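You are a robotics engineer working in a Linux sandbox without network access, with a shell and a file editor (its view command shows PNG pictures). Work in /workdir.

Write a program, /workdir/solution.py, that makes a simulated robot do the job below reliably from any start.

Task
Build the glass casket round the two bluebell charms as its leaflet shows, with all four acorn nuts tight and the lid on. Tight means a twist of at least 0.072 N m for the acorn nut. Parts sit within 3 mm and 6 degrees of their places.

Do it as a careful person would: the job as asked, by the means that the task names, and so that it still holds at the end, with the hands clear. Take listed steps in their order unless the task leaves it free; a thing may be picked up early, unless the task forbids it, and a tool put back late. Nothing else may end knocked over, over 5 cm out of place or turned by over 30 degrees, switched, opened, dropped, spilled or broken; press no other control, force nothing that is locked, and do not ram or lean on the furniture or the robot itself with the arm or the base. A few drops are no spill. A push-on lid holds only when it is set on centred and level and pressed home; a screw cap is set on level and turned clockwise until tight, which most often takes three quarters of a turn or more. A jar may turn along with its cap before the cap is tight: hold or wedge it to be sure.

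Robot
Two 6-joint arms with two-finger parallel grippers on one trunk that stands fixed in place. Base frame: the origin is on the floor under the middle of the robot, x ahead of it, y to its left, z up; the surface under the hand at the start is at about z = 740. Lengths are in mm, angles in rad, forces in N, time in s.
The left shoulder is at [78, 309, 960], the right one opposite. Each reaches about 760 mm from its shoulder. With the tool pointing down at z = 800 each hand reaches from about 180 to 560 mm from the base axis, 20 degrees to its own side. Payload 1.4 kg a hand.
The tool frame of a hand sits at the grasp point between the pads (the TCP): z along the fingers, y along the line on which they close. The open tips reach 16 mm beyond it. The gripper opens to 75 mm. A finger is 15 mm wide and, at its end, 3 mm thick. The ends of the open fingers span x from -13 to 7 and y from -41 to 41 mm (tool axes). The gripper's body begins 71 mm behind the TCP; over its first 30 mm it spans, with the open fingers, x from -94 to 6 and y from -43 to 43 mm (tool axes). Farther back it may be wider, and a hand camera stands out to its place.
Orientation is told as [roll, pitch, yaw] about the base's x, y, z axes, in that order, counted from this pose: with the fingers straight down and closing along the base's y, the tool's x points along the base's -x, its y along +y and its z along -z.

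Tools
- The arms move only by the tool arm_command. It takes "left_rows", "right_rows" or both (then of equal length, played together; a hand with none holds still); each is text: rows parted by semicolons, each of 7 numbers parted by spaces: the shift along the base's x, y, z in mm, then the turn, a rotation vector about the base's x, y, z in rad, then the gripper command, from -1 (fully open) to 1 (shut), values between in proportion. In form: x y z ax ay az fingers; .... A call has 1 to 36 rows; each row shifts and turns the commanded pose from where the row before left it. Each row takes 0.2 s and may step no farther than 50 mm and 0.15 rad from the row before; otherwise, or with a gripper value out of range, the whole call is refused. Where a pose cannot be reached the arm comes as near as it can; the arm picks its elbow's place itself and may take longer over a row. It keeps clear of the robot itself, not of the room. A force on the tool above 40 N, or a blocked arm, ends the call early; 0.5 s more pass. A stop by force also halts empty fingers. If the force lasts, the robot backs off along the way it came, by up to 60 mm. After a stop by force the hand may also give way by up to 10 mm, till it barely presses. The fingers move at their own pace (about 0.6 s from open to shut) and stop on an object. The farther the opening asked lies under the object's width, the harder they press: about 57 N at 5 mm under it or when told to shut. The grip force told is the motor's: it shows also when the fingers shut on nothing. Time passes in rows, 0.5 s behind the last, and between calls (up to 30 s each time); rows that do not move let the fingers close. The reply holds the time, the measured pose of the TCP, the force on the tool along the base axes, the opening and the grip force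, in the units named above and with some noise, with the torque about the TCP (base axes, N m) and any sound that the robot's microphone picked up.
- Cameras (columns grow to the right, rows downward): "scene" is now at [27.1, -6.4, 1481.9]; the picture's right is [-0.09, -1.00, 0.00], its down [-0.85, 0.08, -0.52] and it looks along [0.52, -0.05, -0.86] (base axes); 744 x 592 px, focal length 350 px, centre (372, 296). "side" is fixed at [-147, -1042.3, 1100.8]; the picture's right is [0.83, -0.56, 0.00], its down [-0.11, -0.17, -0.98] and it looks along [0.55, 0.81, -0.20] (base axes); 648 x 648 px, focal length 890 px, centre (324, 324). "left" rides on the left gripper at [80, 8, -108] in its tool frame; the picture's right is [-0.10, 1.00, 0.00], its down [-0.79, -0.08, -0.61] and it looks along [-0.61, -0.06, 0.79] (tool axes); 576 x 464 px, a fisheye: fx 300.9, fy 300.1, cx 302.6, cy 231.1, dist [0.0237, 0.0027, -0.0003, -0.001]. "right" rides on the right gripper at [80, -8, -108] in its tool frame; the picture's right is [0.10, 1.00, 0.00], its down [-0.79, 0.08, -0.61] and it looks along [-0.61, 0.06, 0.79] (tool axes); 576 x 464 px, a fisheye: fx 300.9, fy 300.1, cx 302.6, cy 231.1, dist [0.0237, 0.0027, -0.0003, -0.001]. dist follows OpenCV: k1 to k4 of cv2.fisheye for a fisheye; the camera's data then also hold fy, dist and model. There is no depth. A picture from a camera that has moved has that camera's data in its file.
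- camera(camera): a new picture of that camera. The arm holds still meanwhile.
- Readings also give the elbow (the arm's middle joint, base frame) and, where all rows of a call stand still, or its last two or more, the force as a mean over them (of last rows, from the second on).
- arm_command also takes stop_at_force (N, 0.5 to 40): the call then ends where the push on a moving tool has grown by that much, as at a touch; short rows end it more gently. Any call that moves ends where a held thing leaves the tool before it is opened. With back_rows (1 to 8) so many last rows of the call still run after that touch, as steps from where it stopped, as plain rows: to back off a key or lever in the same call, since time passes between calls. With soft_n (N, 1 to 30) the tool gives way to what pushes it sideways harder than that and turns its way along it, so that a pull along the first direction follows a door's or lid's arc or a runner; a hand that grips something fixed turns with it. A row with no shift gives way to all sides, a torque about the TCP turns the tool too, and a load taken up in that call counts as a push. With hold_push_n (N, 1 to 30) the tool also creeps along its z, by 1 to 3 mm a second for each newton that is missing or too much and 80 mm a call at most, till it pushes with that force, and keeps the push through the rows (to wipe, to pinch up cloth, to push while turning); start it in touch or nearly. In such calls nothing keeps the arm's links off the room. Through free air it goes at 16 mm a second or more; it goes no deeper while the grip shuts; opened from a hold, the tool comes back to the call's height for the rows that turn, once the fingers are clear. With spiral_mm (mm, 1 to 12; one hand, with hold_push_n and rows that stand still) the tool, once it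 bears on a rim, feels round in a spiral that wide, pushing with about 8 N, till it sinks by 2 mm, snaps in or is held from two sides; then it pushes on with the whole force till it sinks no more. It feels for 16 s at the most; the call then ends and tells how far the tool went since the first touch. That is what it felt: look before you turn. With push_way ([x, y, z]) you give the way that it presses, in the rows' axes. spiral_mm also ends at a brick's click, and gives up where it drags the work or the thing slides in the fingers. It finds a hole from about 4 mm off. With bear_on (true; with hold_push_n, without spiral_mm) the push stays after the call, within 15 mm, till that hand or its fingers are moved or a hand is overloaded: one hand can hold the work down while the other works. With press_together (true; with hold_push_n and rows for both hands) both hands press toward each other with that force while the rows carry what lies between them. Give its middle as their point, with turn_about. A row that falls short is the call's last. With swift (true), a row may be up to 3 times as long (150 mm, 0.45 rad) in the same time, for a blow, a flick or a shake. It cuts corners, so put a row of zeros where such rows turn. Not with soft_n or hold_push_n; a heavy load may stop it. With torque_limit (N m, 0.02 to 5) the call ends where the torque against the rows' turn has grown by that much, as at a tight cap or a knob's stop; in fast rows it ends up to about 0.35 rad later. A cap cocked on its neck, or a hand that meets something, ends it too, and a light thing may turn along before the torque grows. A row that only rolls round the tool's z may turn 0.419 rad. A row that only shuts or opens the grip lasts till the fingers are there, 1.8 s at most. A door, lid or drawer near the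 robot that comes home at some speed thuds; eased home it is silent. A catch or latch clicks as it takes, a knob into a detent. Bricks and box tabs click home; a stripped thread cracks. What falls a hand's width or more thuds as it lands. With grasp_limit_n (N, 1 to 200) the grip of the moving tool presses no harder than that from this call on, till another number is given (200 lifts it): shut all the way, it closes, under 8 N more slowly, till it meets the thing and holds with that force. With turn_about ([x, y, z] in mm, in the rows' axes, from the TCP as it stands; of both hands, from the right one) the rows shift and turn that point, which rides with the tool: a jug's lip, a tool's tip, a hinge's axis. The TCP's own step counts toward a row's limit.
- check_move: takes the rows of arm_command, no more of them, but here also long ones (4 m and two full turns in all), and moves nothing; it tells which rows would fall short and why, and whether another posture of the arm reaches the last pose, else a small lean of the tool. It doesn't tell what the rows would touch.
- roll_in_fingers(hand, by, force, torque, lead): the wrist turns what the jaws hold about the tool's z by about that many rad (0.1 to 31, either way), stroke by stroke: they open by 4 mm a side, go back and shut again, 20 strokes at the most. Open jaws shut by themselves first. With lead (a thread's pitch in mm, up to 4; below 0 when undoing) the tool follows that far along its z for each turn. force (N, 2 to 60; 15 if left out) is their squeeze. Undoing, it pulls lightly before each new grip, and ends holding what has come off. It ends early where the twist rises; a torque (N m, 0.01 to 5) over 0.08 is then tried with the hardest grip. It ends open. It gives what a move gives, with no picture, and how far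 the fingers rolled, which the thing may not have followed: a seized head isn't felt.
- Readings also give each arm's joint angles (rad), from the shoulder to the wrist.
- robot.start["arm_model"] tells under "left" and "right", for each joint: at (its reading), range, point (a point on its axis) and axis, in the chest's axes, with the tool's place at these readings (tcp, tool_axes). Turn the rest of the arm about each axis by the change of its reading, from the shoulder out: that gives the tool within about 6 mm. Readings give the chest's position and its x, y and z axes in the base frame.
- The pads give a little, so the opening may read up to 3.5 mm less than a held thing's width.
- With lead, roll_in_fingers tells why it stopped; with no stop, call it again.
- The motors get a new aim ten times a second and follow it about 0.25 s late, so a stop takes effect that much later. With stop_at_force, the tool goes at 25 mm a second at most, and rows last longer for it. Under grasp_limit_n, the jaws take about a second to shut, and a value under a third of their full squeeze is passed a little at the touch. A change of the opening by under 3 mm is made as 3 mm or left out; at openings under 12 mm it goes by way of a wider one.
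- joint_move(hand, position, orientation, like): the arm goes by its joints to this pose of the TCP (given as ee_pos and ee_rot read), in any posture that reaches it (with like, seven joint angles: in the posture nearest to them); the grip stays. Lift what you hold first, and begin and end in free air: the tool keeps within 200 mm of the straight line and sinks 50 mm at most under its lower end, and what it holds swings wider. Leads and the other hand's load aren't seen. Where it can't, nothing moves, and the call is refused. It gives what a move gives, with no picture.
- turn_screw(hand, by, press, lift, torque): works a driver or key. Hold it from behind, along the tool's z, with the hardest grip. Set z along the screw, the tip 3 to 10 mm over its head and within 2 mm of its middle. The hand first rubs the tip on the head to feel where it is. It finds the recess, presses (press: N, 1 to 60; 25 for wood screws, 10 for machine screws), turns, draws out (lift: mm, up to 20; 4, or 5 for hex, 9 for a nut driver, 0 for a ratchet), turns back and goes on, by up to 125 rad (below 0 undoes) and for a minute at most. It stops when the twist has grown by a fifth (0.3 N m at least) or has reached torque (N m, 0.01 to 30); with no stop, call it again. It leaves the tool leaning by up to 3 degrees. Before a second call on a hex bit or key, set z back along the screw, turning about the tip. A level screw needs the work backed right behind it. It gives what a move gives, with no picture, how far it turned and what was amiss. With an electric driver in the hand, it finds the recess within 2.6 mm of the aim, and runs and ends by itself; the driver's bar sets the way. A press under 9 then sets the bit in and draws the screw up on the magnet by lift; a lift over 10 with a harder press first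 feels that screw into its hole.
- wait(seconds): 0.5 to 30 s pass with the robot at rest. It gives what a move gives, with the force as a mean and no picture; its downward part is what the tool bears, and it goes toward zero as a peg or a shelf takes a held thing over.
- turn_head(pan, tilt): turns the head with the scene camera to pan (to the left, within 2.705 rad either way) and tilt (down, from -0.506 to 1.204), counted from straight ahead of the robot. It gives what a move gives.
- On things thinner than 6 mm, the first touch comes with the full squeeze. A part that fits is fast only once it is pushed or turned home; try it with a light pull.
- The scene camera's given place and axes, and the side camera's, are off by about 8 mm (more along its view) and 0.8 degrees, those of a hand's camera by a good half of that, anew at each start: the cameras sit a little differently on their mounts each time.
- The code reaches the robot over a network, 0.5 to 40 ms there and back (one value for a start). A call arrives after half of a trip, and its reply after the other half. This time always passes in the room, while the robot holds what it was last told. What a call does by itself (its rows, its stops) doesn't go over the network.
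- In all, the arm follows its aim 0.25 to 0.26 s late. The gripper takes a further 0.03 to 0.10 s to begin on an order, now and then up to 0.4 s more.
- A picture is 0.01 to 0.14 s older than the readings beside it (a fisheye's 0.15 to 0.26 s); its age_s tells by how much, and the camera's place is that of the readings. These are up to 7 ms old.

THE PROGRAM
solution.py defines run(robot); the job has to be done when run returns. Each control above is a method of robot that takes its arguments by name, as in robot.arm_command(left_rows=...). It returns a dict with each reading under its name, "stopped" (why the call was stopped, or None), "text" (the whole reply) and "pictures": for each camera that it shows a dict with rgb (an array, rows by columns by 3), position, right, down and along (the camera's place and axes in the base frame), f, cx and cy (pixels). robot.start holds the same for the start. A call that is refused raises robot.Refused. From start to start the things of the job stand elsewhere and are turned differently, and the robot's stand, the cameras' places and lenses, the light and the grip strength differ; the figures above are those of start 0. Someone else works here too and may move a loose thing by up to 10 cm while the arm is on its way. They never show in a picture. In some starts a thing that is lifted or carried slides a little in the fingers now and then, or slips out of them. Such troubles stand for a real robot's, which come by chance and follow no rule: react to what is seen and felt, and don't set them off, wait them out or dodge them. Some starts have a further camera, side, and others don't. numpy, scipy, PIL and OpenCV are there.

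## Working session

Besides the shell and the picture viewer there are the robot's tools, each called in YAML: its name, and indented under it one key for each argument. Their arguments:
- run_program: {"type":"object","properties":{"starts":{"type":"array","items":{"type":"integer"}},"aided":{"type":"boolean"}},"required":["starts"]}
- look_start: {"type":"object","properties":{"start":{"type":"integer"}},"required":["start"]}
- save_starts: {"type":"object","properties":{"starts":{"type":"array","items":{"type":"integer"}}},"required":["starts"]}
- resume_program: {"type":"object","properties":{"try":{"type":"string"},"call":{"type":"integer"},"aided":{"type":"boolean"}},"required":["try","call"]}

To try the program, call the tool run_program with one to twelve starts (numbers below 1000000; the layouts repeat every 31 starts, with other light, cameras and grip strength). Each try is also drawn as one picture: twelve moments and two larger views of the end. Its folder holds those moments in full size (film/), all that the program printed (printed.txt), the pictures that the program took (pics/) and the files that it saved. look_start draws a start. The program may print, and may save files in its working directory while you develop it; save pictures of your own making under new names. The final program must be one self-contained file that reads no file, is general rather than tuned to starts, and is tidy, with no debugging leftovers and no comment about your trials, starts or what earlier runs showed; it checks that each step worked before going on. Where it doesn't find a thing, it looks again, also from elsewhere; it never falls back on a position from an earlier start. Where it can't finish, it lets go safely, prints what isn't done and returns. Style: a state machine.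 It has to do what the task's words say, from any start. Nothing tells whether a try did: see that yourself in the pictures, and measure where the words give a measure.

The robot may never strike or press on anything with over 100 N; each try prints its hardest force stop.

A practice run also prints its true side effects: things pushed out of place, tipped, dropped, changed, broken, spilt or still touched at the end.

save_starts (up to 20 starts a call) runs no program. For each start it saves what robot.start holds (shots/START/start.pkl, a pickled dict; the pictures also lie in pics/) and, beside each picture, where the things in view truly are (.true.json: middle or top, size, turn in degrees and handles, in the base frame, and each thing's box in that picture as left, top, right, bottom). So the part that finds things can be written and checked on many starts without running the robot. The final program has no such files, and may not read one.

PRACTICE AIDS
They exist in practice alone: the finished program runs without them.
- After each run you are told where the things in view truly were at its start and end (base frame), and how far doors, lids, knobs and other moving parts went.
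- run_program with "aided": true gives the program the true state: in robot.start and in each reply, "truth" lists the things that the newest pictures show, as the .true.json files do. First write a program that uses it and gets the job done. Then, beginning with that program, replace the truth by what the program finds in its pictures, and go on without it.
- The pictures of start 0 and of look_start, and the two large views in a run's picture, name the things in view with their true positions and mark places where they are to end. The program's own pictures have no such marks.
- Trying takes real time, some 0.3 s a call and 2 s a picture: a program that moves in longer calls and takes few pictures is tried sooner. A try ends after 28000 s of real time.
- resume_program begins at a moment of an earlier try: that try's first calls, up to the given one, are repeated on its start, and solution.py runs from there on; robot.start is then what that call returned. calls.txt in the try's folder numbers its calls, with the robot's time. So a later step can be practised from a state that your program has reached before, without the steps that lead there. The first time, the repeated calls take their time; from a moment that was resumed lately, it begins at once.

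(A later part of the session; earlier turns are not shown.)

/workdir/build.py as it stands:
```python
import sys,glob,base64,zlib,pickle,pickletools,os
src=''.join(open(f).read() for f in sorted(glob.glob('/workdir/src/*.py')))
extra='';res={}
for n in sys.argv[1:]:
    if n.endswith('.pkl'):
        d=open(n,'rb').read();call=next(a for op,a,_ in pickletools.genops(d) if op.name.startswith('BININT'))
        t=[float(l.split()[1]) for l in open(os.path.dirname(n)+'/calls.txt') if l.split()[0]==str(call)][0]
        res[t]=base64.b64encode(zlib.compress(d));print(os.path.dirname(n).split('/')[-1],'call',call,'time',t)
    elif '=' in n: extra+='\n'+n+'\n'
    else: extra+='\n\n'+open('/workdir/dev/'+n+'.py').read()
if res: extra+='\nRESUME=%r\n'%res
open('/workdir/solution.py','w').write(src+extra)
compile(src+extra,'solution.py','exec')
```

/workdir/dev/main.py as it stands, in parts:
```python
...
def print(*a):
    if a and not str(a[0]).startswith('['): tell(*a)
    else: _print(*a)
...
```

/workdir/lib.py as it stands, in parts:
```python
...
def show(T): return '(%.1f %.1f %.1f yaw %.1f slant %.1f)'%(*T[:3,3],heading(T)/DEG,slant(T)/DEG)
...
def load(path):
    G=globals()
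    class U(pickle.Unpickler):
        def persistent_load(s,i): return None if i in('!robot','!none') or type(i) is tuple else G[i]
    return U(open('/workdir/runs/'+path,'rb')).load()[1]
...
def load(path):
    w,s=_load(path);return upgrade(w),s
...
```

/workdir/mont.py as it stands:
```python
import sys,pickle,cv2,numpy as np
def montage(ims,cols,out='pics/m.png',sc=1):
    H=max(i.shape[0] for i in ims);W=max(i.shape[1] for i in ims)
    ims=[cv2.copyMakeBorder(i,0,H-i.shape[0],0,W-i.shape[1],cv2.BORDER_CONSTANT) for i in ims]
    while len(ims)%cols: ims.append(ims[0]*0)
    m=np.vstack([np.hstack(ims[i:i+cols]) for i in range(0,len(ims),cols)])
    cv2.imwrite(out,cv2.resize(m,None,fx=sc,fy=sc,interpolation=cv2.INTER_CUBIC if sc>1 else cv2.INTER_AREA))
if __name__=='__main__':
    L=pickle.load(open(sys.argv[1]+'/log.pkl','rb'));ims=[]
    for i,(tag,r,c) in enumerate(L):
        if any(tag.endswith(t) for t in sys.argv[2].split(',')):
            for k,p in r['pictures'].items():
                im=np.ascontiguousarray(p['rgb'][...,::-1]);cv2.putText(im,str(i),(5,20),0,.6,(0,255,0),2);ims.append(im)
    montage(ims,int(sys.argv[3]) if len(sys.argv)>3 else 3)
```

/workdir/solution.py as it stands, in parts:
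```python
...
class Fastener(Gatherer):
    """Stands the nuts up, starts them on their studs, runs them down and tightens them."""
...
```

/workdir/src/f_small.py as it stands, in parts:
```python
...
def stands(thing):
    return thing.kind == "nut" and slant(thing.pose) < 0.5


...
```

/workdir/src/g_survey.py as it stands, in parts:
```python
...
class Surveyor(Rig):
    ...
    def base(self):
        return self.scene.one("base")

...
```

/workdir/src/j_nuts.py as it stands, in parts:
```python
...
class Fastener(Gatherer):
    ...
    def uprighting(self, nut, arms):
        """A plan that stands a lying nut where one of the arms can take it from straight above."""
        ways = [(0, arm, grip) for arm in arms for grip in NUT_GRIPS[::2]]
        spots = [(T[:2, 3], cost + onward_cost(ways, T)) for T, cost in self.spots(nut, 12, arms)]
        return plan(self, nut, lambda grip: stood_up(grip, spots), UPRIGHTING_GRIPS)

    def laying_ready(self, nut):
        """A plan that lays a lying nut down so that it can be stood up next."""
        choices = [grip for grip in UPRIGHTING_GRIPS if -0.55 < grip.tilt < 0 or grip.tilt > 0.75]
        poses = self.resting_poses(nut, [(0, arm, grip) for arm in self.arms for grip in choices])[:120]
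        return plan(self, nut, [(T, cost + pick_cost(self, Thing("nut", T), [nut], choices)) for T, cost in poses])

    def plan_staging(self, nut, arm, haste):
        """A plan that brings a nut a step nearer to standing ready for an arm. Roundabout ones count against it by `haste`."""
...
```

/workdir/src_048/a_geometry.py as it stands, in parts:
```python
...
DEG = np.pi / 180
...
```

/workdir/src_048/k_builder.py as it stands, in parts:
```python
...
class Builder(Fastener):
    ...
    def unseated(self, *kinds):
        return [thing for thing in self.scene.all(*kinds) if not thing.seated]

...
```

```bash
cd /workdir; export OMP_NUM_THREADS=1; cat > t.py <<'EOF'
from lib import *
def say(*a): pass
import lib; lib.say=say
w,s=load('048_start157/ck_0929_fit_nuts.pkl')
print(show(w.base.pose))
def d(p): return p and (p.arm.name[0],round(float(p.cost),1),round(p.grip.tilt/DEG),show(p.target))
for nut in w.unseated('nut'):
    print(show(nut.pose),len(nut.failures));nut.failures=[]
    for arm in w.arms:
        print('  ',arm.name,d(w.uprighting(nut,[arm])))
    print('   ready',d(w.laying_ready(nut)))
    for k in range(4):
        if stands(nut): break
        p=w.plan_staging(nut,w.left,10+8*k);print('   step',d(p));nut.pose=p.target
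EOF
python3 t.py; cat dry.py | head -70; tail -5 dry_all.txt
```

```text
(330.4 -15.9 739.6 yaw -87.4 slant 0.0)
(376.6 -163.3 746.4 yaw 94.6 slant 90.0) 1
   left None
   right None
   ready ('r', 2.6, 0, '(335.0 -156.0 746.5 yaw 180.0 slant 90.0)')
   step ('r', 2.6, 0, '(335.0 -156.0 746.5 yaw 180.0 slant 90.0)')
   step ('l', 7.7, -25, '(328.0 120.0 741.6 yaw -60.0 slant 15.0)')
(418.0 -156.0 746.2 yaw 0.1 slant 89.7) 0
   left None
   right None
   ready ('r', 2.6, 0, '(321.0 -156.0 746.5 yaw 0.0 slant 90.0)')
   step ('r', 2.6, 0, '(321.0 -156.0 746.5 yaw 0.0 slant 90.0)')
   step ('r', 5.3, -35, '(388.0 120.0 740.5 yaw 0.0 slant 5.0)')
from layouts import *
import lib,builtins
OUT=[]
def note(*a): OUT.append(' '.join(str(x) for x in a))
class Dry(Builder):
    def study(s,t,kinds=()): t.studied=True
    def take_hold(s,t,p):
        a=p.arm;a.held,a.hold,a.plan,a.origin=t,inv(p.grip.pose),p,t.pose
        note('%s:%s t%d c%d'%(t.kind.replace(' pane','P'),a.name[0],p.grip.tilt/DEG,p.cost));return a
    def fetch(s,t,p):
        a=s.take_hold(t,p);c=s.carrier(t)
        if c: del c.parts[t]
        return a
    def set_down(s,a,T):
        t=a.held;a.held=None
        if t.kind=='nut' and slant(T)<.5: T=flat(*T[:2,3],TABLE,0);note('up')
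        t.put(T);t.studied=False;note('>(%d %d)'%tuple(T[:2,3]))
    def look_again(s,a,t): pass
    def line_up(s,*a): pass
    def insert(s,*a): pass
    def leave(s,a,seat,*x):
        t=a.held;a.held=None;s.base.parts[t]=seat;s.base.put(s.base.pose);t.seated=True;note('|')
    def start_nut(s,a,stud):
        t=a.held;a.held=None;s.base.parts[t]=flat(*stud,NUT_SEAT,0);s.base.put(s.base.pose);note('n%d|'%len(s.stroke_range(a,stud)))
    def run_down(s,*a): pass
    def tighten(s,n,stud): n.tried=[];s.plan_tightening(n,stud)
    def fit_lid(s):
        l=s.scene.one('lid');s.fetch(l,s.plan_for(l,LID_SEATS));return None
    def drag(s,r,p):
        if p is None: raise Trouble('no rack plan')
        s.rack_home=r.pose if s.rack_home is None and r.kind=='rack' else s.rack_home;note('RACK c%d'%p.cost,np.round(between(r.pose,p.target)[[0,1,5]]*(1,1,57)));r.put(p.target)
    def rake(s,t):
        p,r=s.plan_rake(t)
        if p is None: raise Trouble('no rake')
        note('RAKE',t.kind,'c%d'%p.cost);m=shift(*(r[1]-t.middle))@t.pose
        if t.kind=='charm': m=flat(*m[:2,3],TABLE,heading(m))
        t.put(m)
def say(*a):
    if a[0]=='site': note('site',a[1][:22],round(a[2]))
    if a[0]=='   steady': note('S'+a[1],a[-1])
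lib.say=say
def dry(n,stop=None):
    OUT.clear();t0=time.time();st='place_base'
    if type(n) is str:
        w,st=load(n);w.__class__=Dry;w.robot=None
    else:
        w=layout(n,Dry)
        for k,c in SMALL.items():
            while len(w.scene.all(k))<c:
                t=w.scene.add(k,lying((0,0),0,740) if k=='nut' else np.eye(4));sp=[p[:2,3] for p,_ in w.spots(t,60,[w.right]) if p[1,3]<-150][0];t.put(shift(*sp)@(t.pose if k=='nut' else shift(z=740)))
    k=0
    try:
        while st and st!=stop and k<70:
            if st in ("fit_charms", "fit_panes", "fit_nuts", "tighten_nuts") and w.astray(): st='bring_back';note('BACK',show(w.base.pose),round(min(w.site_cost(w.base.pose),999)))
            st=getattr(w,st)();k+=1
        if k>=70: note('LOOP',st)
    except Trouble as e: note('TROUBLE',st,e)
    return w,'%s [%ds] '%(n,time.time()-t0)+' '.join(OUT)
if __name__=='__main__':
    from multiprocessing import Pool
    def f(n): return dry(int(n) if n.isdigit() else n,os.environ.get('STOP'))[1]
    for r in Pool(2).imap(f,sys.argv[1:]): print(r,flush=True)
26 [130s] site (370.0 10.0 740.0 yaw  10 lid:r t0 c5 >(376 -516) nut:r t0 c0 >(345 -132) base:l t0 c0 >(370 10) cushion:l t5 c4 | charm:r t0 c3 | RAKE charm c13 charm:r t40 c11 >(364 156) charm:l t0 c3 | longP:l t0 c0 | shortP:l t0 c0 | shortP:l t0 c4 | RACK c5 [-70.   0.   0.] longP:l t0 c0 | RACK c0 [70.  0.  0.] RAKE nut c8 nut:r t40 c13 >(345 144) rim:r t0 c2 | nut:r t-29 c8 up >(400 -156) nut:r t0 c0 n31| nut:l t-29 c7 up >(352 144) nut:l t0 c0 n31| nut:r t-29 c7 up >(352 -132) nut:r t0 c6 n33| nut:r t45 c8 up >(352 180) nut:l t0 c4 n33| Sr 10 Sl 13 Sl 10 Sr 12 lid:r t0 c0
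27 [85s] site (370.0 10.0 740.0 yaw  6 lid:r t0 c2 >(388 -372) base:l t0 c0 >(370 10) cushion:l t5 c4 | charm:r t0 c3 | RAKE charm c3 charm:r t-20 c15 | longP:l t0 c0 | shortP:l t0 c0 | shortP:l t0 c5 | RACK c6 [-70.  15.   0.] longP:l t0 c0 | RACK c0 [ 70. -15.   0.] rim:r t29 c6 | nut:r t45 c7 up >(352 -132) nut:r t0 c0 n31| nut:r t45 c7 up >(352 -132) nut:r t0 c6 n33| nut:r t45 c7 up >(352 180) nut:l t0 c0 n31| nut:r t45 c8 up >(352 180) nut:l t0 c4 n33| Sr 10 Sl 13 Sl 10 Sr 12 lid:r t0 c0
28 [68s] site (370.0 10.0 740.0 yaw  10 lid:r t0 c1 >(412 -168) cushion:r t25 c5 >(424 -288) base:l t14 c2 >(370 10) cushion:r t5 c4 | charm:r t0 c3 | charm:r t40 c15 >(364 156) charm:l t0 c3 | longP:l t0 c0 | shortP:l t0 c0 | shortP:l t5 c0 | longP:l t-5 c0 | rim:r t0 c4 | nut:r t-25 c13 up >(352 -252) nut:r t0 c0 n31| nut:r t0 c10 >(345 -252) nut:r t-35 c6 up >(352 -252) nut:r t0 c6 n33| nut:l t35 c20 up >(352 144) nut:l t0 c0 n31| nut:r t45 c11 >(345 140) nut:l t-25 c8 up >(352 144) nut:l t0 c4 n33| Sr 10 Sl 13 Sl 10 Sr 12 lid:r t0 c0
29 [45s] site (350.0 110.0 740.0 yaw 10 cushion:l t5 c3 >(328 252) nut:r t5 c1 >(307 -174) base:l t0 c0 >(350 110) cushion:l t5 c4 | charm:r t0 c3 | RAKE charm c2 charm:r t35 c12 >(316 240) charm:l t0 c3 | longP:l t0 c0 | longP:l t0 c0 | shortP:l t0 c0 | shortP:l t0 c0 | rim:r t0 c0 | nut:l t-25 c8 up >(316 228) nut:l t0 c7 n33| nut:l t0 c1 >(322 224) nut:l t40 c9 up >(316 228) nut:l t0 c0 n33| nut:r t-35 c6 up >(352 228) nut:l t0 c1 n33| nut:r t-14 c3 >(298 -3) nut:l t0 c1 >(322 224) nut:l t40 c9 up >(316 228) nut:l t0 c0 n31| Sl 15 Sr 18 Sl 24 Sl 12 lid:l t0 c0
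30 [45s] site (340.0 50.0 740.0 yaw  4 lid:r t0 c1 >(328 -276) base:l t0 c0 >(340 50) cushion:l t5 c4 | charm:l t0 c3 | RAKE charm c2 charm:r t-20 c17 | longP:l t0 c0 | longP:l t0 c0 | shortP:l t0 c0 | shortP:l t0 c0 | rim:l t0 c0 | nut:r t-35 c7 up >(280 -72) nut:r t0 c0 n31| nut:l t0 c0 >(300 185) nut:l t-35 c6 up >(304 192) nut:l t0 c8 n33| nut:l t0 c0 >(300 185) nut:l t-35 c6 up >(304 192) nut:l t0 c0 n33| nut:r t0 c1 up >(244 96) nut:l t0 c6 n33| Sr 9 Sl 10 Sl 10 Sr 15 lid:r t0 c0
```

```bash
cd /workdir; export OMP_NUM_THREADS=1; rm -rf src_055; cp -r src src_055; python3 build.py dbg QUIET=True MAXSET=10 main; python3 lint.py | grep -v ^unused; python3 lint2.py; grep -c "Fastener.start_nut=" solution.py
```

```text
undefined traceback in step
set()
_solve 987 {'anchor'}
start_nut 2858 {'attempt'}
persistent_id 3436 {'s'}
persistent_load 3446 {'s'}
never used truth_survey
never used persistent_id
never used persistent_load
const _say
longest 204
0
```

run_program:
  starts: [198,199,201,202,203,205,206,211,212,213,188,208]
  aided: true

```text
start 198: the program ran to its end; ended at 3130 s after 1914 calls; force stops 0; side effects: none; picture: runs/055_start198/film.png
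truly, at the start (base frame, mm): casket base middle [535.0, 160.0, 773.0], turned -141.0 degrees; velvet cushion middle [371.0, 222.0, 746.0], turned 11.0 degrees; bluebell charm middle [754.0, -188.0, 746.0], turned -42.0 degrees; bluebell charm middle [325.0, -215.0, 746.0], turned -156.0 degrees; long pane middle [610.0, 367.0, 771.0], turned -81.0 degrees; short pane middle [563.0, 359.0, 771.0], turned -81.0 degrees; long pane middle [515.0, 351.0, 771.0], turned -81.0 degrees; short pane middle [468.0, 344.0, 771.0], turned -81.0 degrees; casket rim middle [593.0, -22.0, 759.0], turned -86.0 degrees; casket lid middle [428.0, -35.0, 753.0], turned 1.0 degrees; acorn nut middle [452.0, -102.0, 747.0], turned 48.0 degrees; acorn nut middle [346.0, 72.0, 747.0], turned -172.0 degrees; acorn nut middle [343.0, -325.0, 747.0], turned 172.0 degrees; acorn nut middle [499.0, -112.0, 747.0], turned -49.0 degrees; fluted bead middle [460.0, -295.0, 752.0], turned 0.0 degrees; acorn board middle [510.0, -195.0, 744.0], turned -90.0 degrees
truly, at the end (base frame, mm): casket base middle [374.0, 9.0, 773.0], turned -92.0 degrees; velvet cushion middle [374.0, 9.0, 758.0], turned -93.0 degrees; bluebell charm middle [366.0, 36.0, 767.0], turned 87.0 degrees; bluebell charm middle [364.0, -16.0, 767.0], turned 87.0 degrees; long pane middle [410.0, 7.0, 775.0], turned 88.0 degrees; short pane middle [371.0, -48.0, 775.0], turned 178.0 degrees; long pane middle [337.0, 11.0, 775.0], turned -93.0 degrees; short pane middle [377.0, 66.0, 775.0], turned 178.0 degrees; casket rim middle [374.0, 9.0, 800.0], turned -92.0 degrees; casket lid middle [374.0, 9.0, 809.0], turned -92.0 degrees; acorn nut middle [335.0, -47.0, 811.0], turned -47.0 degrees; acorn nut middle [413.0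, 64.0, 811.0], turned 177.0 degrees; acorn nut middle [409.0, -50.0, 811.0], turned 112.0 degrees; acorn nut middle [339.0, 67.0, 811.0], turned -119.0 degrees; glass pearl middle [460.0, -395.0, 755.0], turned 0.0 degrees; faceted bead middle [460.0, -345.0, 758.0], turned 0.0 degrees
[267] fit_charms: the charm is not where it was
[278] fit_charms: the charm is not where it was
[362] fit_charms: the charm is not in its place
[1914] END None setbacks 3 tight 4 seated 13

start 199: the program ran to its end; ended at 3104 s after 1985 calls; force stops 0; side effects: none; picture: runs/055_start199/film.png
truly, at the start (base frame, mm): casket base middle [639.0, 39.0, 773.0], turned -91.0 degrees; velvet cushion middle [515.0, 82.0, 746.0], turned -53.0 degrees; bluebell charm middle [447.0, -189.0, 746.0], turned 3.0 degrees; bluebell charm middle [442.0, -317.0, 754.0], turned 144.0 degrees; long pane middle [610.0, 239.0, 771.0], turned -102.0 degrees; short pane middle [563.0, 249.0, 771.0], turned -102.0 degrees; long pane middle [516.0, 259.0, 771.0], turned -102.0 degrees; short pane middle [469.0, 269.0, 771.0], turned -102.0 degrees; casket rim middle [602.0, -145.0, 759.0], turned -76.0 degrees; casket lid middle [423.0, -80.0, 753.0], turned 128.0 degrees; acorn nut middle [443.0, -228.0, 749.0], turned 90.0 degrees; acorn nut middle [389.0, -248.0, 747.0], turned 115.0 degrees; acorn nut middle [619.0, -316.0, 755.0], turned -113.0 degrees; acorn nut middle [526.0, -303.0, 755.0], turned -68.0 degrees; glass pearl middle [510.0, -495.0, 755.0], turned 0.0 degrees; faceted bead middle [510.0, -445.0, 758.0], turned 0.0 degrees
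truly, at the end (base frame, mm): casket base middle [414.0, 10.0, 773.0], turned -92.0 degrees; velvet cushion middle [414.0, 10.0, 758.0], turned -92.0 degrees; bluebell charm middle [404.0, -16.0, 767.0], turned 87.0 degrees; bluebell charm middle [407.0, 36.0, 767.0], turned 88.0 degrees; long pane middle [451.0, 9.0, 775.0], turned 88.0 degrees; short pane middle [411.0, -46.0, 775.0], turned 178.0 degrees; long pane middle [377.0, 11.0, 775.0], turned -92.0 degrees; short pane middle [416.0, 68.0, 775.0], turned -2.0 degrees; casket rim middle [414.0, 9.0, 800.0], turned -92.0 degrees; casket lid middle [413.0, 10.0, 809.0], turned 88.0 degrees; acorn nut middle [449.0, -48.0, 811.0], turned 136.0 degrees; acorn nut middle [375.0, -45.0, 811.0], turned -55.0 degrees; acorn nut middle [453.0, 66.0, 811.0], turned -105.0 degrees; acorn nut middle [379.0, 68.0, 811.0], turned -71.0 degrees; glass pearl middle [510.0, -495.0, 755.0], turned 0.0 degrees; faceted bead middle [510.0, -445.0, 758.0], turned 0.0 degrees
[228] fit_charms: the charm is not in its place
[1985] END None setbacks 1 tight 4 seated 13

start 201: the program ran to its end; ended at 1977 s after 1111 calls; force stops 0; side effects: casket nut on the floor; picture: runs/055_start201/film.png
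truly, at the start (base frame, mm): casket base middle [526.0, 35.0, 773.0], turned 49.0 degrees; velvet cushion middle [341.0, 202.0, 746.0], turned 115.0 degrees; bluebell charm middle [340.0, -389.0, 746.0], turned -143.0 degrees; bluebell charm middle [467.0, -141.0, 746.0], turned 94.0 degrees; long pane middle [585.0, 260.0, 771.0], turned -71.0 degrees; short pane middle [540.0, 244.0, 771.0], turned -71.0 degrees; long pane middle [494.0, 228.0, 771.0], turned -71.0 degrees; short pane middle [449.0, 212.0, 771.0], turned -71.0 degrees; casket rim middle [575.0, -161.0, 759.0], turned -95.0 degrees; casket lid middle [353.0, -133.0, 753.0], turned 118.0 degrees; acorn nut middle [438.0, -89.0, 747.0], turned 93.0 degrees; acorn nut middle [343.0, -16.0, 747.0], turned -49.0 degrees; acorn nut middle [334.0, -270.0, 747.0], turned -165.0 degrees; acorn nut middle [750.0, -249.0, 747.0], turned 173.0 degrees; acorn board middle [510.0, -295.0, 744.0], turned -90.0 degrees; rim board middle [575.0, -161.0, 748.0], turned -95.0 degrees
truly, at the end (base frame, mm): casket base middle [371.0, 19.0, 773.0], turned 90.0 degrees; velvet cushion middle [372.0, 20.0, 758.0], turned 91.0 degrees; bluebell charm middle [362.0, 46.0, 767.0], turned 91.0 degrees; bluebell charm middle [363.0, -7.0, 767.0], turned 89.0 degrees; long pane middle [409.0, 19.0, 775.0], turned -89.0 degrees; short pane middle [372.0, -38.0, 775.0], turned 0.0 degrees; long pane middle [335.0, 19.0, 775.0], turned -90.0 degrees; short pane middle [371.0, 77.0, 775.0], turned 0.0 degrees; casket rim middle [372.0, 19.0, 800.0], turned -90.0 degrees; casket lid middle [353.0, -133.0, 753.0], turned 118.0 degrees; acorn nut middle [438.0, -89.0, 747.0], turned 93.0 degrees; acorn nut middle [410.0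, -214.0, 746.0], turned 91.0 degrees; acorn nut middle [-51.0, -345.0, 6.0], turned -163.0 degrees; acorn nut middle [670.0, -255.0, 746.0], turned -86.0 degrees; pane board middle [517.0, 236.0, 750.0], turned -70.0 degrees; casket leaflet middle [762.0, 9.0, 873.0], turned -90.0 degrees
[210] fit_charms: the charm is not in its place
[276] fit_charms: the charm is not in its place
[358] fit_charms: the charm is not in its place
[808] fit_nuts: the nut is not on its stud
[851] recover: not found: a nut
[894] recover: not found: a nut
[938] recover: not found: a nut
[981] recover: not found: a nut
[1024] recover: not found: a nut
[1067] recover: not found: a nut
[1111] recover: not found: a nut
[1111] END recover setbacks 11 tight 0 seated 8

start 202: the program ran to its end; ended at 2994 s after 1869 calls; force stops 0; side effects: none; picture: runs/055_start202/film.png
truly, at the start (base frame, mm): casket base middle [548.0, 65.0, 773.0], turned -81.0 degrees; velvet cushion middle [363.0, 63.0, 746.0], turned 22.0 degrees; bluebell charm middle [383.0, -329.0, 746.0], turned -131.0 degrees; bluebell charm middle [588.0, -226.0, 754.0], turned -123.0 degrees; long pane middle [566.0, 270.0, 771.0], turned -85.0 degrees; short pane middle [518.0, 266.0, 771.0], turned -85.0 degrees; long pane middle [471.0, 262.0, 771.0], turned -85.0 degrees; short pane middle [423.0, 258.0, 771.0], turned -85.0 degrees; casket rim middle [585.0, -105.0, 759.0], turned -90.0 degrees; casket lid middle [399.0, -58.0, 753.0], turned -25.0 degrees; acorn nut middle [753.0, -327.0, 747.0], turned 106.0 degrees; acorn nut middle [333.0, -222.0, 747.0], turned 81.0 degrees; acorn nut middle [484.0, -154.0, 747.0], turned 34.0 degrees; acorn nut middle [384.0, -166.0, 747.0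], turned 55.0 degrees; acorn board middle [510.0, -245.0, 744.0], turned -90.0 degrees; fluted bead middle [460.0, -345.0, 752.0], turned 0.0 degrees
truly, at the end (base frame, mm): casket base middle [373.0, 12.0, 773.0], turned -93.0 degrees; velvet cushion middle [374.0, 13.0, 758.0], turned -93.0 degrees; bluebell charm middle [363.0, -13.0, 767.0], turned 87.0 degrees; bluebell charm middle [366.0, 39.0, 767.0], turned 87.0 degrees; long pane middle [411.0, 10.0, 775.0], turned 87.0 degrees; short pane middle [370.0, -44.0, 775.0], turned -3.0 degrees; long pane middle [337.0, 14.0, 775.0], turned -93.0 degrees; short pane middle [376.0, 69.0, 775.0], turned -3.0 degrees; casket rim middle [374.0, 12.0, 800.0], turned -93.0 degrees; casket lid middle [374.0, 12.0, 809.0], turned -93.0 degrees; acorn nut middle [413.0, 67.0, 811.0], turned -80.0 degrees; acorn nut middle [407.0, -46.0, 811.0], turned -42.0 degrees; acorn nut middle [339.0, 71.0, 811.0], turned -134.0 degrees; acorn nut middle [334.0, -43.0, 811.0], turned -77.0 degrees; glass pearl middle [460.0, -445.0, 755.0], turned 0.0 degrees; faceted bead middle [460.0, -395.0, 758.0], turned 0.0 degrees
[515] gather_nuts: the nut is not where it was
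[1869] END None setbacks 1 tight 4 seated 13

start 203: the program ran to its end; ended at 2199 s after 1140 calls; force stops 0; side effects: none; picture: runs/055_start203/film.png
truly, at the start (base frame, mm): casket base middle [525.0, 17.0, 773.0], turned -80.0 degrees; velvet cushion middle [351.0, 33.0, 746.0], turned 123.0 degrees; bluebell charm middle [699.0, -164.0, 746.0], turned -174.0 degrees; bluebell charm middle [644.0, -300.0, 750.0], turned -82.0 degrees; long pane middle [572.0, 185.0, 771.0], turned -115.0 degrees; short pane middle [528.0, 205.0, 771.0], turned -115.0 degrees; long pane middle [485.0, 225.0, 771.0], turned -115.0 degrees; short pane middle [441.0, 245.0, 771.0], turned -115.0 degrees; casket rim middle [567.0, -164.0, 759.0], turned -90.0 degrees; casket lid middle [415.0, -123.0, 753.0], turned 179.0 degrees; acorn nut middle [360.0, -435.0, 747.0], turned -175.0 degrees; acorn nut middle [450.0, -210.0, 747.0], turned -62.0 degrees; acorn nut middle [445.0, -298.0, 755.0], turned 39.0 degrees; acorn nut middle [400.0, -394.0, 747.0], turned 119.0 degrees; acorn board middle [499.0, -309.0, 744.0], turned -86.0 degrees; fluted bead middle [460.0, -395.0, 752.0], turned 0.0 degrees
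truly, at the end (base frame, mm): casket base middle [368.0, 10.0, 773.0], turned -90.0 degrees; velvet cushion middle [368.0, 9.0, 758.0], turned 90.0 degrees; bluebell charm middle [359.0, -17.0, 767.0], turned 90.0 degrees; bluebell charm middle [359.0, 37.0, 767.0], turned 89.0 degrees; long pane middle [405.0, 10.0, 775.0], turned -90.0 degrees; short pane middle [368.0, -47.0, 775.0], turned 0.0 degrees; long pane middle [331.0, 10.0, 775.0], turned -90.0 degrees; short pane middle [368.0, 67.0, 775.0], turned 0.0 degrees; casket rim middle [368.0, 10.0, 800.0], turned -89.0 degrees; casket lid middle [415.0, -123.0, 753.0], turned 179.0 degrees; acorn nut middle [405.0, -47.0, 812.0], turned 30.0 degrees; acorn nut middle [450.0, -210.0, 747.0], turned -62.0 degrees; acorn nut middle [458.0, -299.0, 754.0], turned 7.0 degrees; acorn nut middle [364.0, -143.0, 758.0], turned 14.0 degrees; acorn board middle [510.0, -310.0, 744.0], turned -86.0 degrees; spare green bead middle [515.0, -395.0, 758.0], turned 0.0 degrees
[750] fit_nuts: the nut slipped out of the fingers
[760] fit_nuts: the nut is not where it was
[803] recover: not found: a nut
[845] recover: not found: a nut
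[887] recover: not found: a nut
[930] recover: not found: a nut
[972] recover: not found: a nut
[1014] recover: not found: a nut
[1056] recover: not found: a nut
[1098] recover: not found: a nut
[1140] recover: not found: a nut
[1140] END give_up setbacks 11 tight 0 seated 9

start 205: the program ran to its end; ended at 3085 s after 1907 calls; force stops 0; side effects: none; picture: runs/055_start205/film.png
truly, at the start (base frame, mm): casket base middle [520.0, 120.0, 773.0], turned -86.0 degrees; velvet cushion middle [347.0, 135.0, 746.0], turned 55.0 degrees; bluebell charm middle [361.0, -111.0, 746.0], turned 65.0 degrees; bluebell charm middle [726.0, -136.0, 746.0], turned -61.0 degrees; long pane middle [511.0, 344.0, 771.0], turned -97.0 degrees; short pane middle [463.0, 350.0, 771.0], turned -97.0 degrees; long pane middle [415.0, 356.0, 771.0], turned -97.0 degrees; short pane middle [368.0, 362.0, 771.0], turned -97.0 degrees; casket rim middle [527.0, -47.0, 759.0], turned -86.0 degrees; casket lid middle [340.0, -19.0, 753.0], turned -10.0 degrees; acorn nut middle [362.0, -173.0, 746.0], turned 126.0 degrees; acorn nut middle [302.0, -115.0, 747.0], turned 65.0 degrees; acorn nut middle [557.0, -157.0, 746.0], turned 39.0 degrees; acorn nut middle [435.0, 197.0, 747.0], turned 164.0 degrees; glass pearl middle [410.0, -395.0, 755.0], turned 0.0 degrees; faceted bead middle [410.0, -345.0, 758.0], turned 0.0 degrees
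truly, at the end (base frame, mm): casket base middle [332.0, -13.0, 773.0], turned -93.0 degrees; velvet cushion middle [333.0, -13.0, 758.0], turned -94.0 degrees; bluebell charm middle [323.0, -39.0, 767.0], turned 89.0 degrees; bluebell charm middle [326.0, 14.0, 767.0], turned 88.0 degrees; long pane middle [369.0, -16.0, 775.0], turned -93.0 degrees; short pane middle [328.0, -70.0, 775.0], turned 177.0 degrees; long pane middle [295.0, -11.0, 775.0], turned -93.0 degrees; short pane middle [336.0, 43.0, 775.0], turned -3.0 degrees; casket rim middle [332.0, -14.0, 800.0], turned 86.0 degrees; casket lid middle [332.0, -13.0, 809.0], turned -94.0 degrees; acorn nut middle [291.0, -68.0, 811.0], turned -67.0 degrees; acorn nut middle [365.0, -73.0, 811.0], turned -71.0 degrees; acorn nut middle [372.0, 41.0, 811.0], turned -138.0 degrees; acorn nut middle [298.0, 46.0, 811.0], turned 13.0 degrees; glass pearl middle [410.0, -395.0, 755.0], turned 0.0 degrees; faceted bead middle [410.0, -345.0, 758.0], turned 0.0 degrees
[324] fit_charms: the charm is not in its place
[1907] END None setbacks 1 tight 4 seated 13

start 206: the program ran to its end; ended at 3318 s after 2079 calls; force stops 0; side effects: none; picture: runs/055_start206/film.png
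truly, at the start (base frame, mm): casket base middle [571.0, 157.0, 773.0], turned 153.0 degrees; velvet cushion middle [405.0, 183.0, 746.0], turned -153.0 degrees; bluebell charm middle [395.0, 25.0, 746.0], turned 18.0 degrees; bluebell charm middle [380.0, -203.0, 746.0], turned 33.0 degrees; long pane middle [636.0, 327.0, 771.0], turned -96.0 degrees; short pane middle [588.0, 332.0, 771.0], turned -96.0 degrees; long pane middle [540.0, 337.0, 771.0], turned -96.0 degrees; short pane middle [492.0, 342.0, 771.0], turned -96.0 degrees; casket rim middle [615.0, -24.0, 759.0], turned -95.0 degrees; casket lid middle [481.0, -78.0, 753.0], turned 92.0 degrees; acorn nut middle [520.0, 11.0, 747.0], turned 16.0 degrees; acorn nut middle [473.0, 27.0, 747.0], turned -82.0 degrees; acorn nut middle [746.0, -143.0, 747.0], turned 176.0 degrees; acorn nut middle [511.0, 61.0, 747.0], turned 47.0 degrees; fluted bead middle [510.0, -295.0, 752.0], turned 0.0 degrees; acorn board middle [560.0, -195.0, 744.0], turned -90.0 degrees
truly, at the end (base frame, mm): casket base middle [416.0, 6.0, 773.0], turned 83.0 degrees; velvet cushion middle [416.0, 5.0, 758.0], turned 83.0 degrees; bluebell charm middle [422.0, -22.0, 767.0], turned -95.0 degrees; bluebell charm middle [428.0, 30.0, 767.0], turned -95.0 degrees; long pane middle [379.0, 11.0, 775.0], turned -97.0 degrees; short pane middle [409.0, -50.0, 775.0], turned 173.0 degrees; long pane middle [453.0, 1.0, 775.0], turned -97.0 degrees; short pane middle [422.0, 63.0, 775.0], turned -7.0 degrees; casket rim middle [416.0, 6.0, 800.0], turned 83.0 degrees; casket lid middle [416.0, 6.0, 809.0], turned 83.0 degrees; acorn nut middle [446.0, -55.0, 811.0], turned -88.0 degrees; acorn nut middle [459.0, 58.0, 811.0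], turned -145.0 degrees; acorn nut middle [372.0, -46.0, 811.0], turned -108.0 degrees; acorn nut middle [386.0, 67.0, 811.0], turned -128.0 degrees; glass pearl middle [510.0, -395.0, 755.0], turned 0.0 degrees; faceted bead middle [510.0, -345.0, 758.0], turned 0.0 degrees
[250] fit_charms: the charm is not in its place
[289] fit_charms: the charm slipped out of the fingers
[2079] END None setbacks 2 tight 4 seated 13

start 211: the program ran to its end; ended at 3265 s after 2089 calls; force stops 0; side effects: none; picture: runs/055_start211/film.png
truly, at the start (base frame, mm): casket base middle [533.0, 13.0, 773.0], turned 179.0 degrees; velvet cushion middle [398.0, 104.0, 746.0], turned 70.0 degrees; bluebell charm middle [767.0, -330.0, 746.0], turned 167.0 degrees; bluebell charm middle [364.0, -424.0, 746.0], turned 125.0 degrees; long pane middle [624.0, 245.0, 771.0], turned -88.0 degrees; short pane middle [576.0, 244.0, 771.0], turned -88.0 degrees; long pane middle [528.0, 243.0, 771.0], turned -88.0 degrees; short pane middle [480.0, 241.0, 771.0], turned -88.0 degrees; casket rim middle [560.0, -158.0, 759.0], turned -90.0 degrees; casket lid middle [413.0, -120.0, 753.0], turned 7.0 degrees; acorn nut middle [543.0, -283.0, 754.0], turned 47.0 degrees; acorn nut middle [424.0, -26.0, 747.0], turned -6.0 degrees; acorn nut middle [344.0, -216.0, 747.0], turned 88.0 degrees; acorn nut middle [550.0, -334.0, 746.0], turned -67.0 degrees; fluted bead middle [460.0, -395.0, 752.0], turned 0.0 degrees; acorn board middle [537.0, -286.0, 744.0], turned -91.0 degrees
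truly, at the end (base frame, mm): casket base middle [385.0, 10.0, 773.0], turned 87.0 degrees; velvet cushion middle [386.0, 11.0, 758.0], turned -93.0 degrees; bluebell charm middle [379.0, 37.0, 767.0], turned 90.0 degrees; bluebell charm middle [377.0, -14.0, 767.0], turned 86.0 degrees; long pane middle [423.0, 8.0, 775.0], turned -93.0 degrees; short pane middle [382.0, -47.0, 775.0], turned -3.0 degrees; long pane middle [348.0, 12.0, 775.0], turned 87.0 degrees; short pane middle [388.0, 67.0, 775.0], turned -3.0 degrees; casket rim middle [385.0, 10.0, 800.0], turned -93.0 degrees; casket lid middle [386.0, 10.0, 809.0], turned -93.0 degrees; acorn nut middle [351.0, 69.0, 811.0], turned -122.0 degrees; acorn nut middle [425.0, 65.0, 811.0], turned -137.0 degrees; acorn nut middle [420.0, -49.0, 811.0], turned -49.0 degrees; acorn nut middle [346.0, -45.0, 811.0], turned 29.0 degrees; glass pearl middle [460.0, -495.0, 755.0], turned 0.0 degrees; faceted bead middle [460.0, -445.0, 758.0], turned 0.0 degrees
[217] fit_charms: the charm is not in its place
[375] fit_charms: the charm is not in its place
[1205] fit_nuts: the nut is not where it was
[2089] END None setbacks 3 tight 4 seated 13

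start 212: the program ran to its end; ended at 3133 s after 1924 calls; force stops 0; side effects: none; picture: runs/055_start212/film.png
truly, at the start (base frame, mm): casket base middle [523.0, 79.0, 773.0], turned 30.0 degrees; velvet cushion middle [378.0, 226.0, 746.0], turned 119.0 degrees; bluebell charm middle [337.0, -283.0, 746.0], turned -12.0 degrees; bluebell charm middle [786.0, -254.0, 746.0], turned -85.0 degrees; long pane middle [618.0, 280.0, 771.0], turned -88.0 degrees; short pane middle [570.0, 278.0, 771.0], turned -88.0 degrees; long pane middle [522.0, 276.0, 771.0], turned -88.0 degrees; short pane middle [474.0, 274.0, 771.0], turned -88.0 degrees; casket rim middle [580.0, -117.0, 759.0], turned -91.0 degrees; casket lid middle [397.0, -108.0, 753.0], turned 127.0 degrees; acorn nut middle [335.0, 48.0, 747.0], turned 99.0 degrees; acorn nut middle [521.0, -263.0, 755.0], turned -59.0 degrees; acorn nut middle [764.0, -185.0, 747.0], turned 42.0 degrees; acorn nut middle [387.0, -259.0, 755.0], turned 88.0 degrees; acorn board middle [510.0, -245.0, 744.0], turned -90.0 degrees; fluted bead middle [460.0, -345.0, 752.0], turned 0.0 degrees
truly, at the end (base frame, mm): casket base middle [368.0, 7.0, 773.0], turned -95.0 degrees; velvet cushion middle [368.0, 8.0, 758.0], turned 85.0 degrees; bluebell charm middle [374.0, -19.0, 767.0], turned -93.0 degrees; bluebell charm middle [379.0, 34.0, 767.0], turned -92.0 degrees; long pane middle [331.0, 11.0, 775.0], turned 85.0 degrees; short pane middle [363.0, -50.0, 775.0], turned 175.0 degrees; long pane middle [405.0, 4.0, 775.0], turned -95.0 degrees; short pane middle [373.0, 64.0, 775.0], turned -5.0 degrees; casket rim middle [368.0, 7.0, 800.0], turned -95.0 degrees; casket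 lid middle [369.0, 8.0, 809.0], turned 85.0 degrees; acorn nut middle [336.0, 67.0, 811.0], turned -171.0 degrees; acorn nut middle [326.0, -46.0, 811.0], turned -91.0 degrees; acorn nut middle [410.0, 61.0, 811.0], turned -20.0 degrees; acorn nut middle [400.0, -53.0, 811.0], turned -25.0 degrees; glass pearl middle [460.0, -445.0, 755.0], turned 0.0 degrees; faceted bead middle [460.0, -395.0, 758.0], turned 0.0 degrees
[1924] END None setbacks 0 tight 4 seated 13

start 213: the program ran to its end; ended at 3011 s after 1843 calls; force stops 0; side effects: none; picture: runs/055_start213/film.png
truly, at the start (base frame, mm): casket base middle [554.0, 47.0, 773.0], turned -2.0 degrees; velvet cushion middle [394.0, 164.0, 746.0], turned -86.0 degrees; bluebell charm middle [728.0, -297.0, 746.0], turned 53.0 degrees; bluebell charm middle [448.0, -131.0, 746.0], turned -35.0 degrees; long pane middle [616.0, 206.0, 771.0], turned -92.0 degrees; short pane middle [568.0, 208.0, 771.0], turned -92.0 degrees; long pane middle [520.0, 209.0, 771.0], turned -92.0 degrees; short pane middle [472.0, 211.0, 771.0], turned -92.0 degrees; casket rim middle [588.0, -99.0, 759.0], turned -85.0 degrees; casket lid middle [395.0, -14.0, 753.0], turned 47.0 degrees; acorn nut middle [509.0, -119.0, 747.0], turned -79.0 degrees; acorn nut middle [333.0, -175.0, 747.0], turned -103.0 degrees; acorn nut middle [380.0, -172.0, 747.0], turned -78.0 degrees; acorn nut middle [600.0, -215.0, 755.0], turned -61.0 degrees; acorn board middle [510.0, -245.0, 744.0], turned -90.0 degrees; fluted bead middle [460.0, -345.0, 752.0], turned 0.0 degrees
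truly, at the end (base frame, mm): casket base middle [370.0, 8.0, 773.0], turned -92.0 degrees; velvet cushion middle [370.0, 7.0, 758.0], turned -91.0 degrees; bluebell charm middle [362.0, 33.0, 767.0], turned 93.0 degrees; bluebell charm middle [362.0, -20.0, 767.0], turned 94.0 degrees; long pane middle [407.0, 7.0, 775.0], turned 88.0 degrees; short pane middle [369.0, -50.0, 775.0], turned -2.0 degrees; long pane middle [333.0, 9.0, 775.0], turned -91.0 degrees; short pane middle [372.0, 64.0, 775.0], turned -2.0 degrees; casket rim middle [370.0, 7.0, 800.0], turned -92.0 degrees; casket lid middle [370.0, 7.0, 809.0], turned 89.0 degrees; acorn nut middle [409.0, 64.0, 811.0], turned -170.0 degrees; acorn nut middle [406.0, -50.0, 811.0], turned -66.0 degrees; acorn nut middle [332.0, -48.0, 811.0], turned -11.0 degrees; acorn nut middle [335.0, 66.0, 811.0], turned 48.0 degrees; glass pearl middle [460.0, -445.0, 755.0], turned 0.0 degrees; faceted bead middle [460.0, -395.0, 758.0], turned 0.0 degrees
[1843] END None setbacks 0 tight 4 seated 13

start 188: the program ran to its end; ended at 3109 s after 1966 calls; force stops 0; side effects: none; picture: runs/055_start188/film.png
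truly, at the start (base frame, mm): casket base middle [510.0, 88.0, 773.0], turned -86.0 degrees; velvet cushion middle [332.0, 110.0, 746.0], turned -12.0 degrees; bluebell charm middle [694.0, -154.0, 746.0], turned 85.0 degrees; bluebell charm middle [312.0, -345.0, 746.0], turned 17.0 degrees; long pane middle [476.0, 239.0, 771.0], turned -98.0 degrees; short pane middle [428.0, 246.0, 771.0], turned -98.0 degrees; long pane middle [381.0, 252.0, 771.0], turned -98.0 degrees; short pane middle [333.0, 259.0, 771.0], turned -98.0 degrees; casket rim middle [532.0, -113.0, 759.0], turned -94.0 degrees; casket lid middle [391.0, -118.0, 753.0], turned -102.0 degrees; acorn nut middle [280.0, -231.0, 747.0], turned 2.0 degrees; acorn nut middle [387.0, 3.0, 747.0], turned -66.0 degrees; acorn nut middle [312.0, -151.0, 747.0], turned -139.0 degrees; acorn nut middle [362.0, 44.0, 747.0], turned 177.0 degrees; pane board middle [404.0, 249.0, 750.0], turned -98.0 degrees; acorn board middle [460.0, -245.0, 744.0], turned -90.0 degrees
truly, at the end (base frame, mm): casket base middle [331.0, -18.0, 773.0], turned -90.0 degrees; velvet cushion middle [332.0, -17.0, 758.0], turned -90.0 degrees; bluebell charm middle [322.0, -42.0, 767.0], turned 90.0 degrees; bluebell charm middle [323.0, 9.0, 767.0], turned 90.0 degrees; long pane middle [369.0, -18.0, 775.0], turned -90.0 degrees; short pane middle [331.0, -75.0, 775.0], turned -1.0 degrees; long pane middle [295.0, -18.0, 775.0], turned -90.0 degrees; short pane middle [332.0, 40.0, 775.0], turned 0.0 degrees; casket rim middle [332.0, -17.0, 800.0], turned 90.0 degrees; casket lid middle [332.0, -18.0, 809.0], turned -90.0 degrees; acorn nut middle [294.0, -75.0, 811.0], turned -54.0 degrees; acorn nut middle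 [368.0, 39.0, 811.0], turned -162.0 degrees; acorn nut middle [368.0, -75.0, 811.0], turned 13.0 degrees; acorn nut middle [294.0, 39.0, 811.0], turned -140.0 degrees; glass pearl middle [410.0, -445.0, 755.0], turned 0.0 degrees; faceted bead middle [410.0, -395.0, 758.0], turned 0.0 degrees
[410] fit_charms: the charm is not in its place
[1966] END None setbacks 1 tight 4 seated 13

start 208: the program ran to its end; ended at 2214 s after 1281 calls; force stops 0; side effects: none; picture: runs/055_start208/film.png
truly, at the start (base frame, mm): casket base middle [506.0, 47.0, 773.0], turned 134.0 degrees; velvet cushion middle [343.0, 18.0, 746.0], turned 38.0 degrees; bluebell charm middle [640.0, -61.0, 746.0], turned 60.0 degrees; bluebell charm middle [339.0, -229.0, 754.0], turned 19.0 degrees; long pane middle [680.0, 103.0, 771.0], turned -164.0 degrees; short pane middle [666.0, 150.0, 771.0], turned -164.0 degrees; long pane middle [653.0, 196.0, 771.0], turned -164.0 degrees; short pane middle [640.0, 242.0, 771.0], turned -164.0 degrees; casket rim middle [481.0, -205.0, 759.0], turned -135.0 degrees; casket lid middle [409.0, -92.0, 753.0], turned -108.0 degrees; acorn nut middle [519.0, -384.0, 747.0], turned 28.0 degrees; acorn nut middle [518.0, -450.0, 747.0], turned 39.0 degrees; acorn nut middle [285.0, -73.0, 747.0], turned -79.0 degrees; acorn nut middle [545.0, -103.0, 747.0], turned -17.0 degrees; acorn board middle [331.0, -253.0, 744.0], turned -141.0 degrees; fluted bead middle [223.0, -286.0, 752.0], turned -45.0 degrees
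truly, at the end (base frame, mm): casket base middle [366.0, -43.0, 773.0], turned 109.0 degrees; velvet cushion middle [366.0, -43.0, 758.0], turned 110.0 degrees; bluebell charm middle [383.0, -64.0, 767.0], turned -70.0 degrees; bluebell charm middle [364.0, -15.0, 767.0], turned -71.0 degrees; long pane middle [331.0, -55.0, 775.0], turned 109.0 degrees; short pane middle [384.0, -97.0, 775.0], turned -161.0 degrees; long pane middle [401.0, -31.0, 775.0], turned 109.0 degrees; short pane middle [347.0, 11.0, 775.0], turned -161.0 degrees; casket rim middle [365.0, -43.0, 800.0], turned -71.0 degrees; casket lid middle [439.0, -423.0, 759.0], turned 46.0 degrees; acorn nut middle [469.0, -434.0, 746.0], turned 32.0 degrees; acorn nut middle [518.0, -450.0, 747.0], turned 39.0 degrees; acorn nut middle [419.0, -85.0, 812.0], turned -58.0 degrees; acorn nut middle [545.0, -103.0, 747.0], turned -17.0 degrees; hatpin leaflet middle [259.0, -676.0, 873.0], turned -135.0 degrees; faceted bead middle [230.0, -435.0, 758.0], turned -45.0 degrees
[148] fit_cushion: the cushion is not where it was
[457] fit_panes: the short pane does not go to its seat
[554] recover: the short pane does not go to its seat
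[630] recover: the short pane does not go to its seat
[853] gather_nuts: the lid slipped out of the fingers
[1069] fit_nuts: the nut is not where it was
[1112] recover: not found: a nut
[1153] recover: not found: a nut
[1196] recover: not found: a nut
[1238] recover: not found: a nut
[1281] recover: not found: a nut
[1281] END recover setbacks 11 tight 0 seated 9
```

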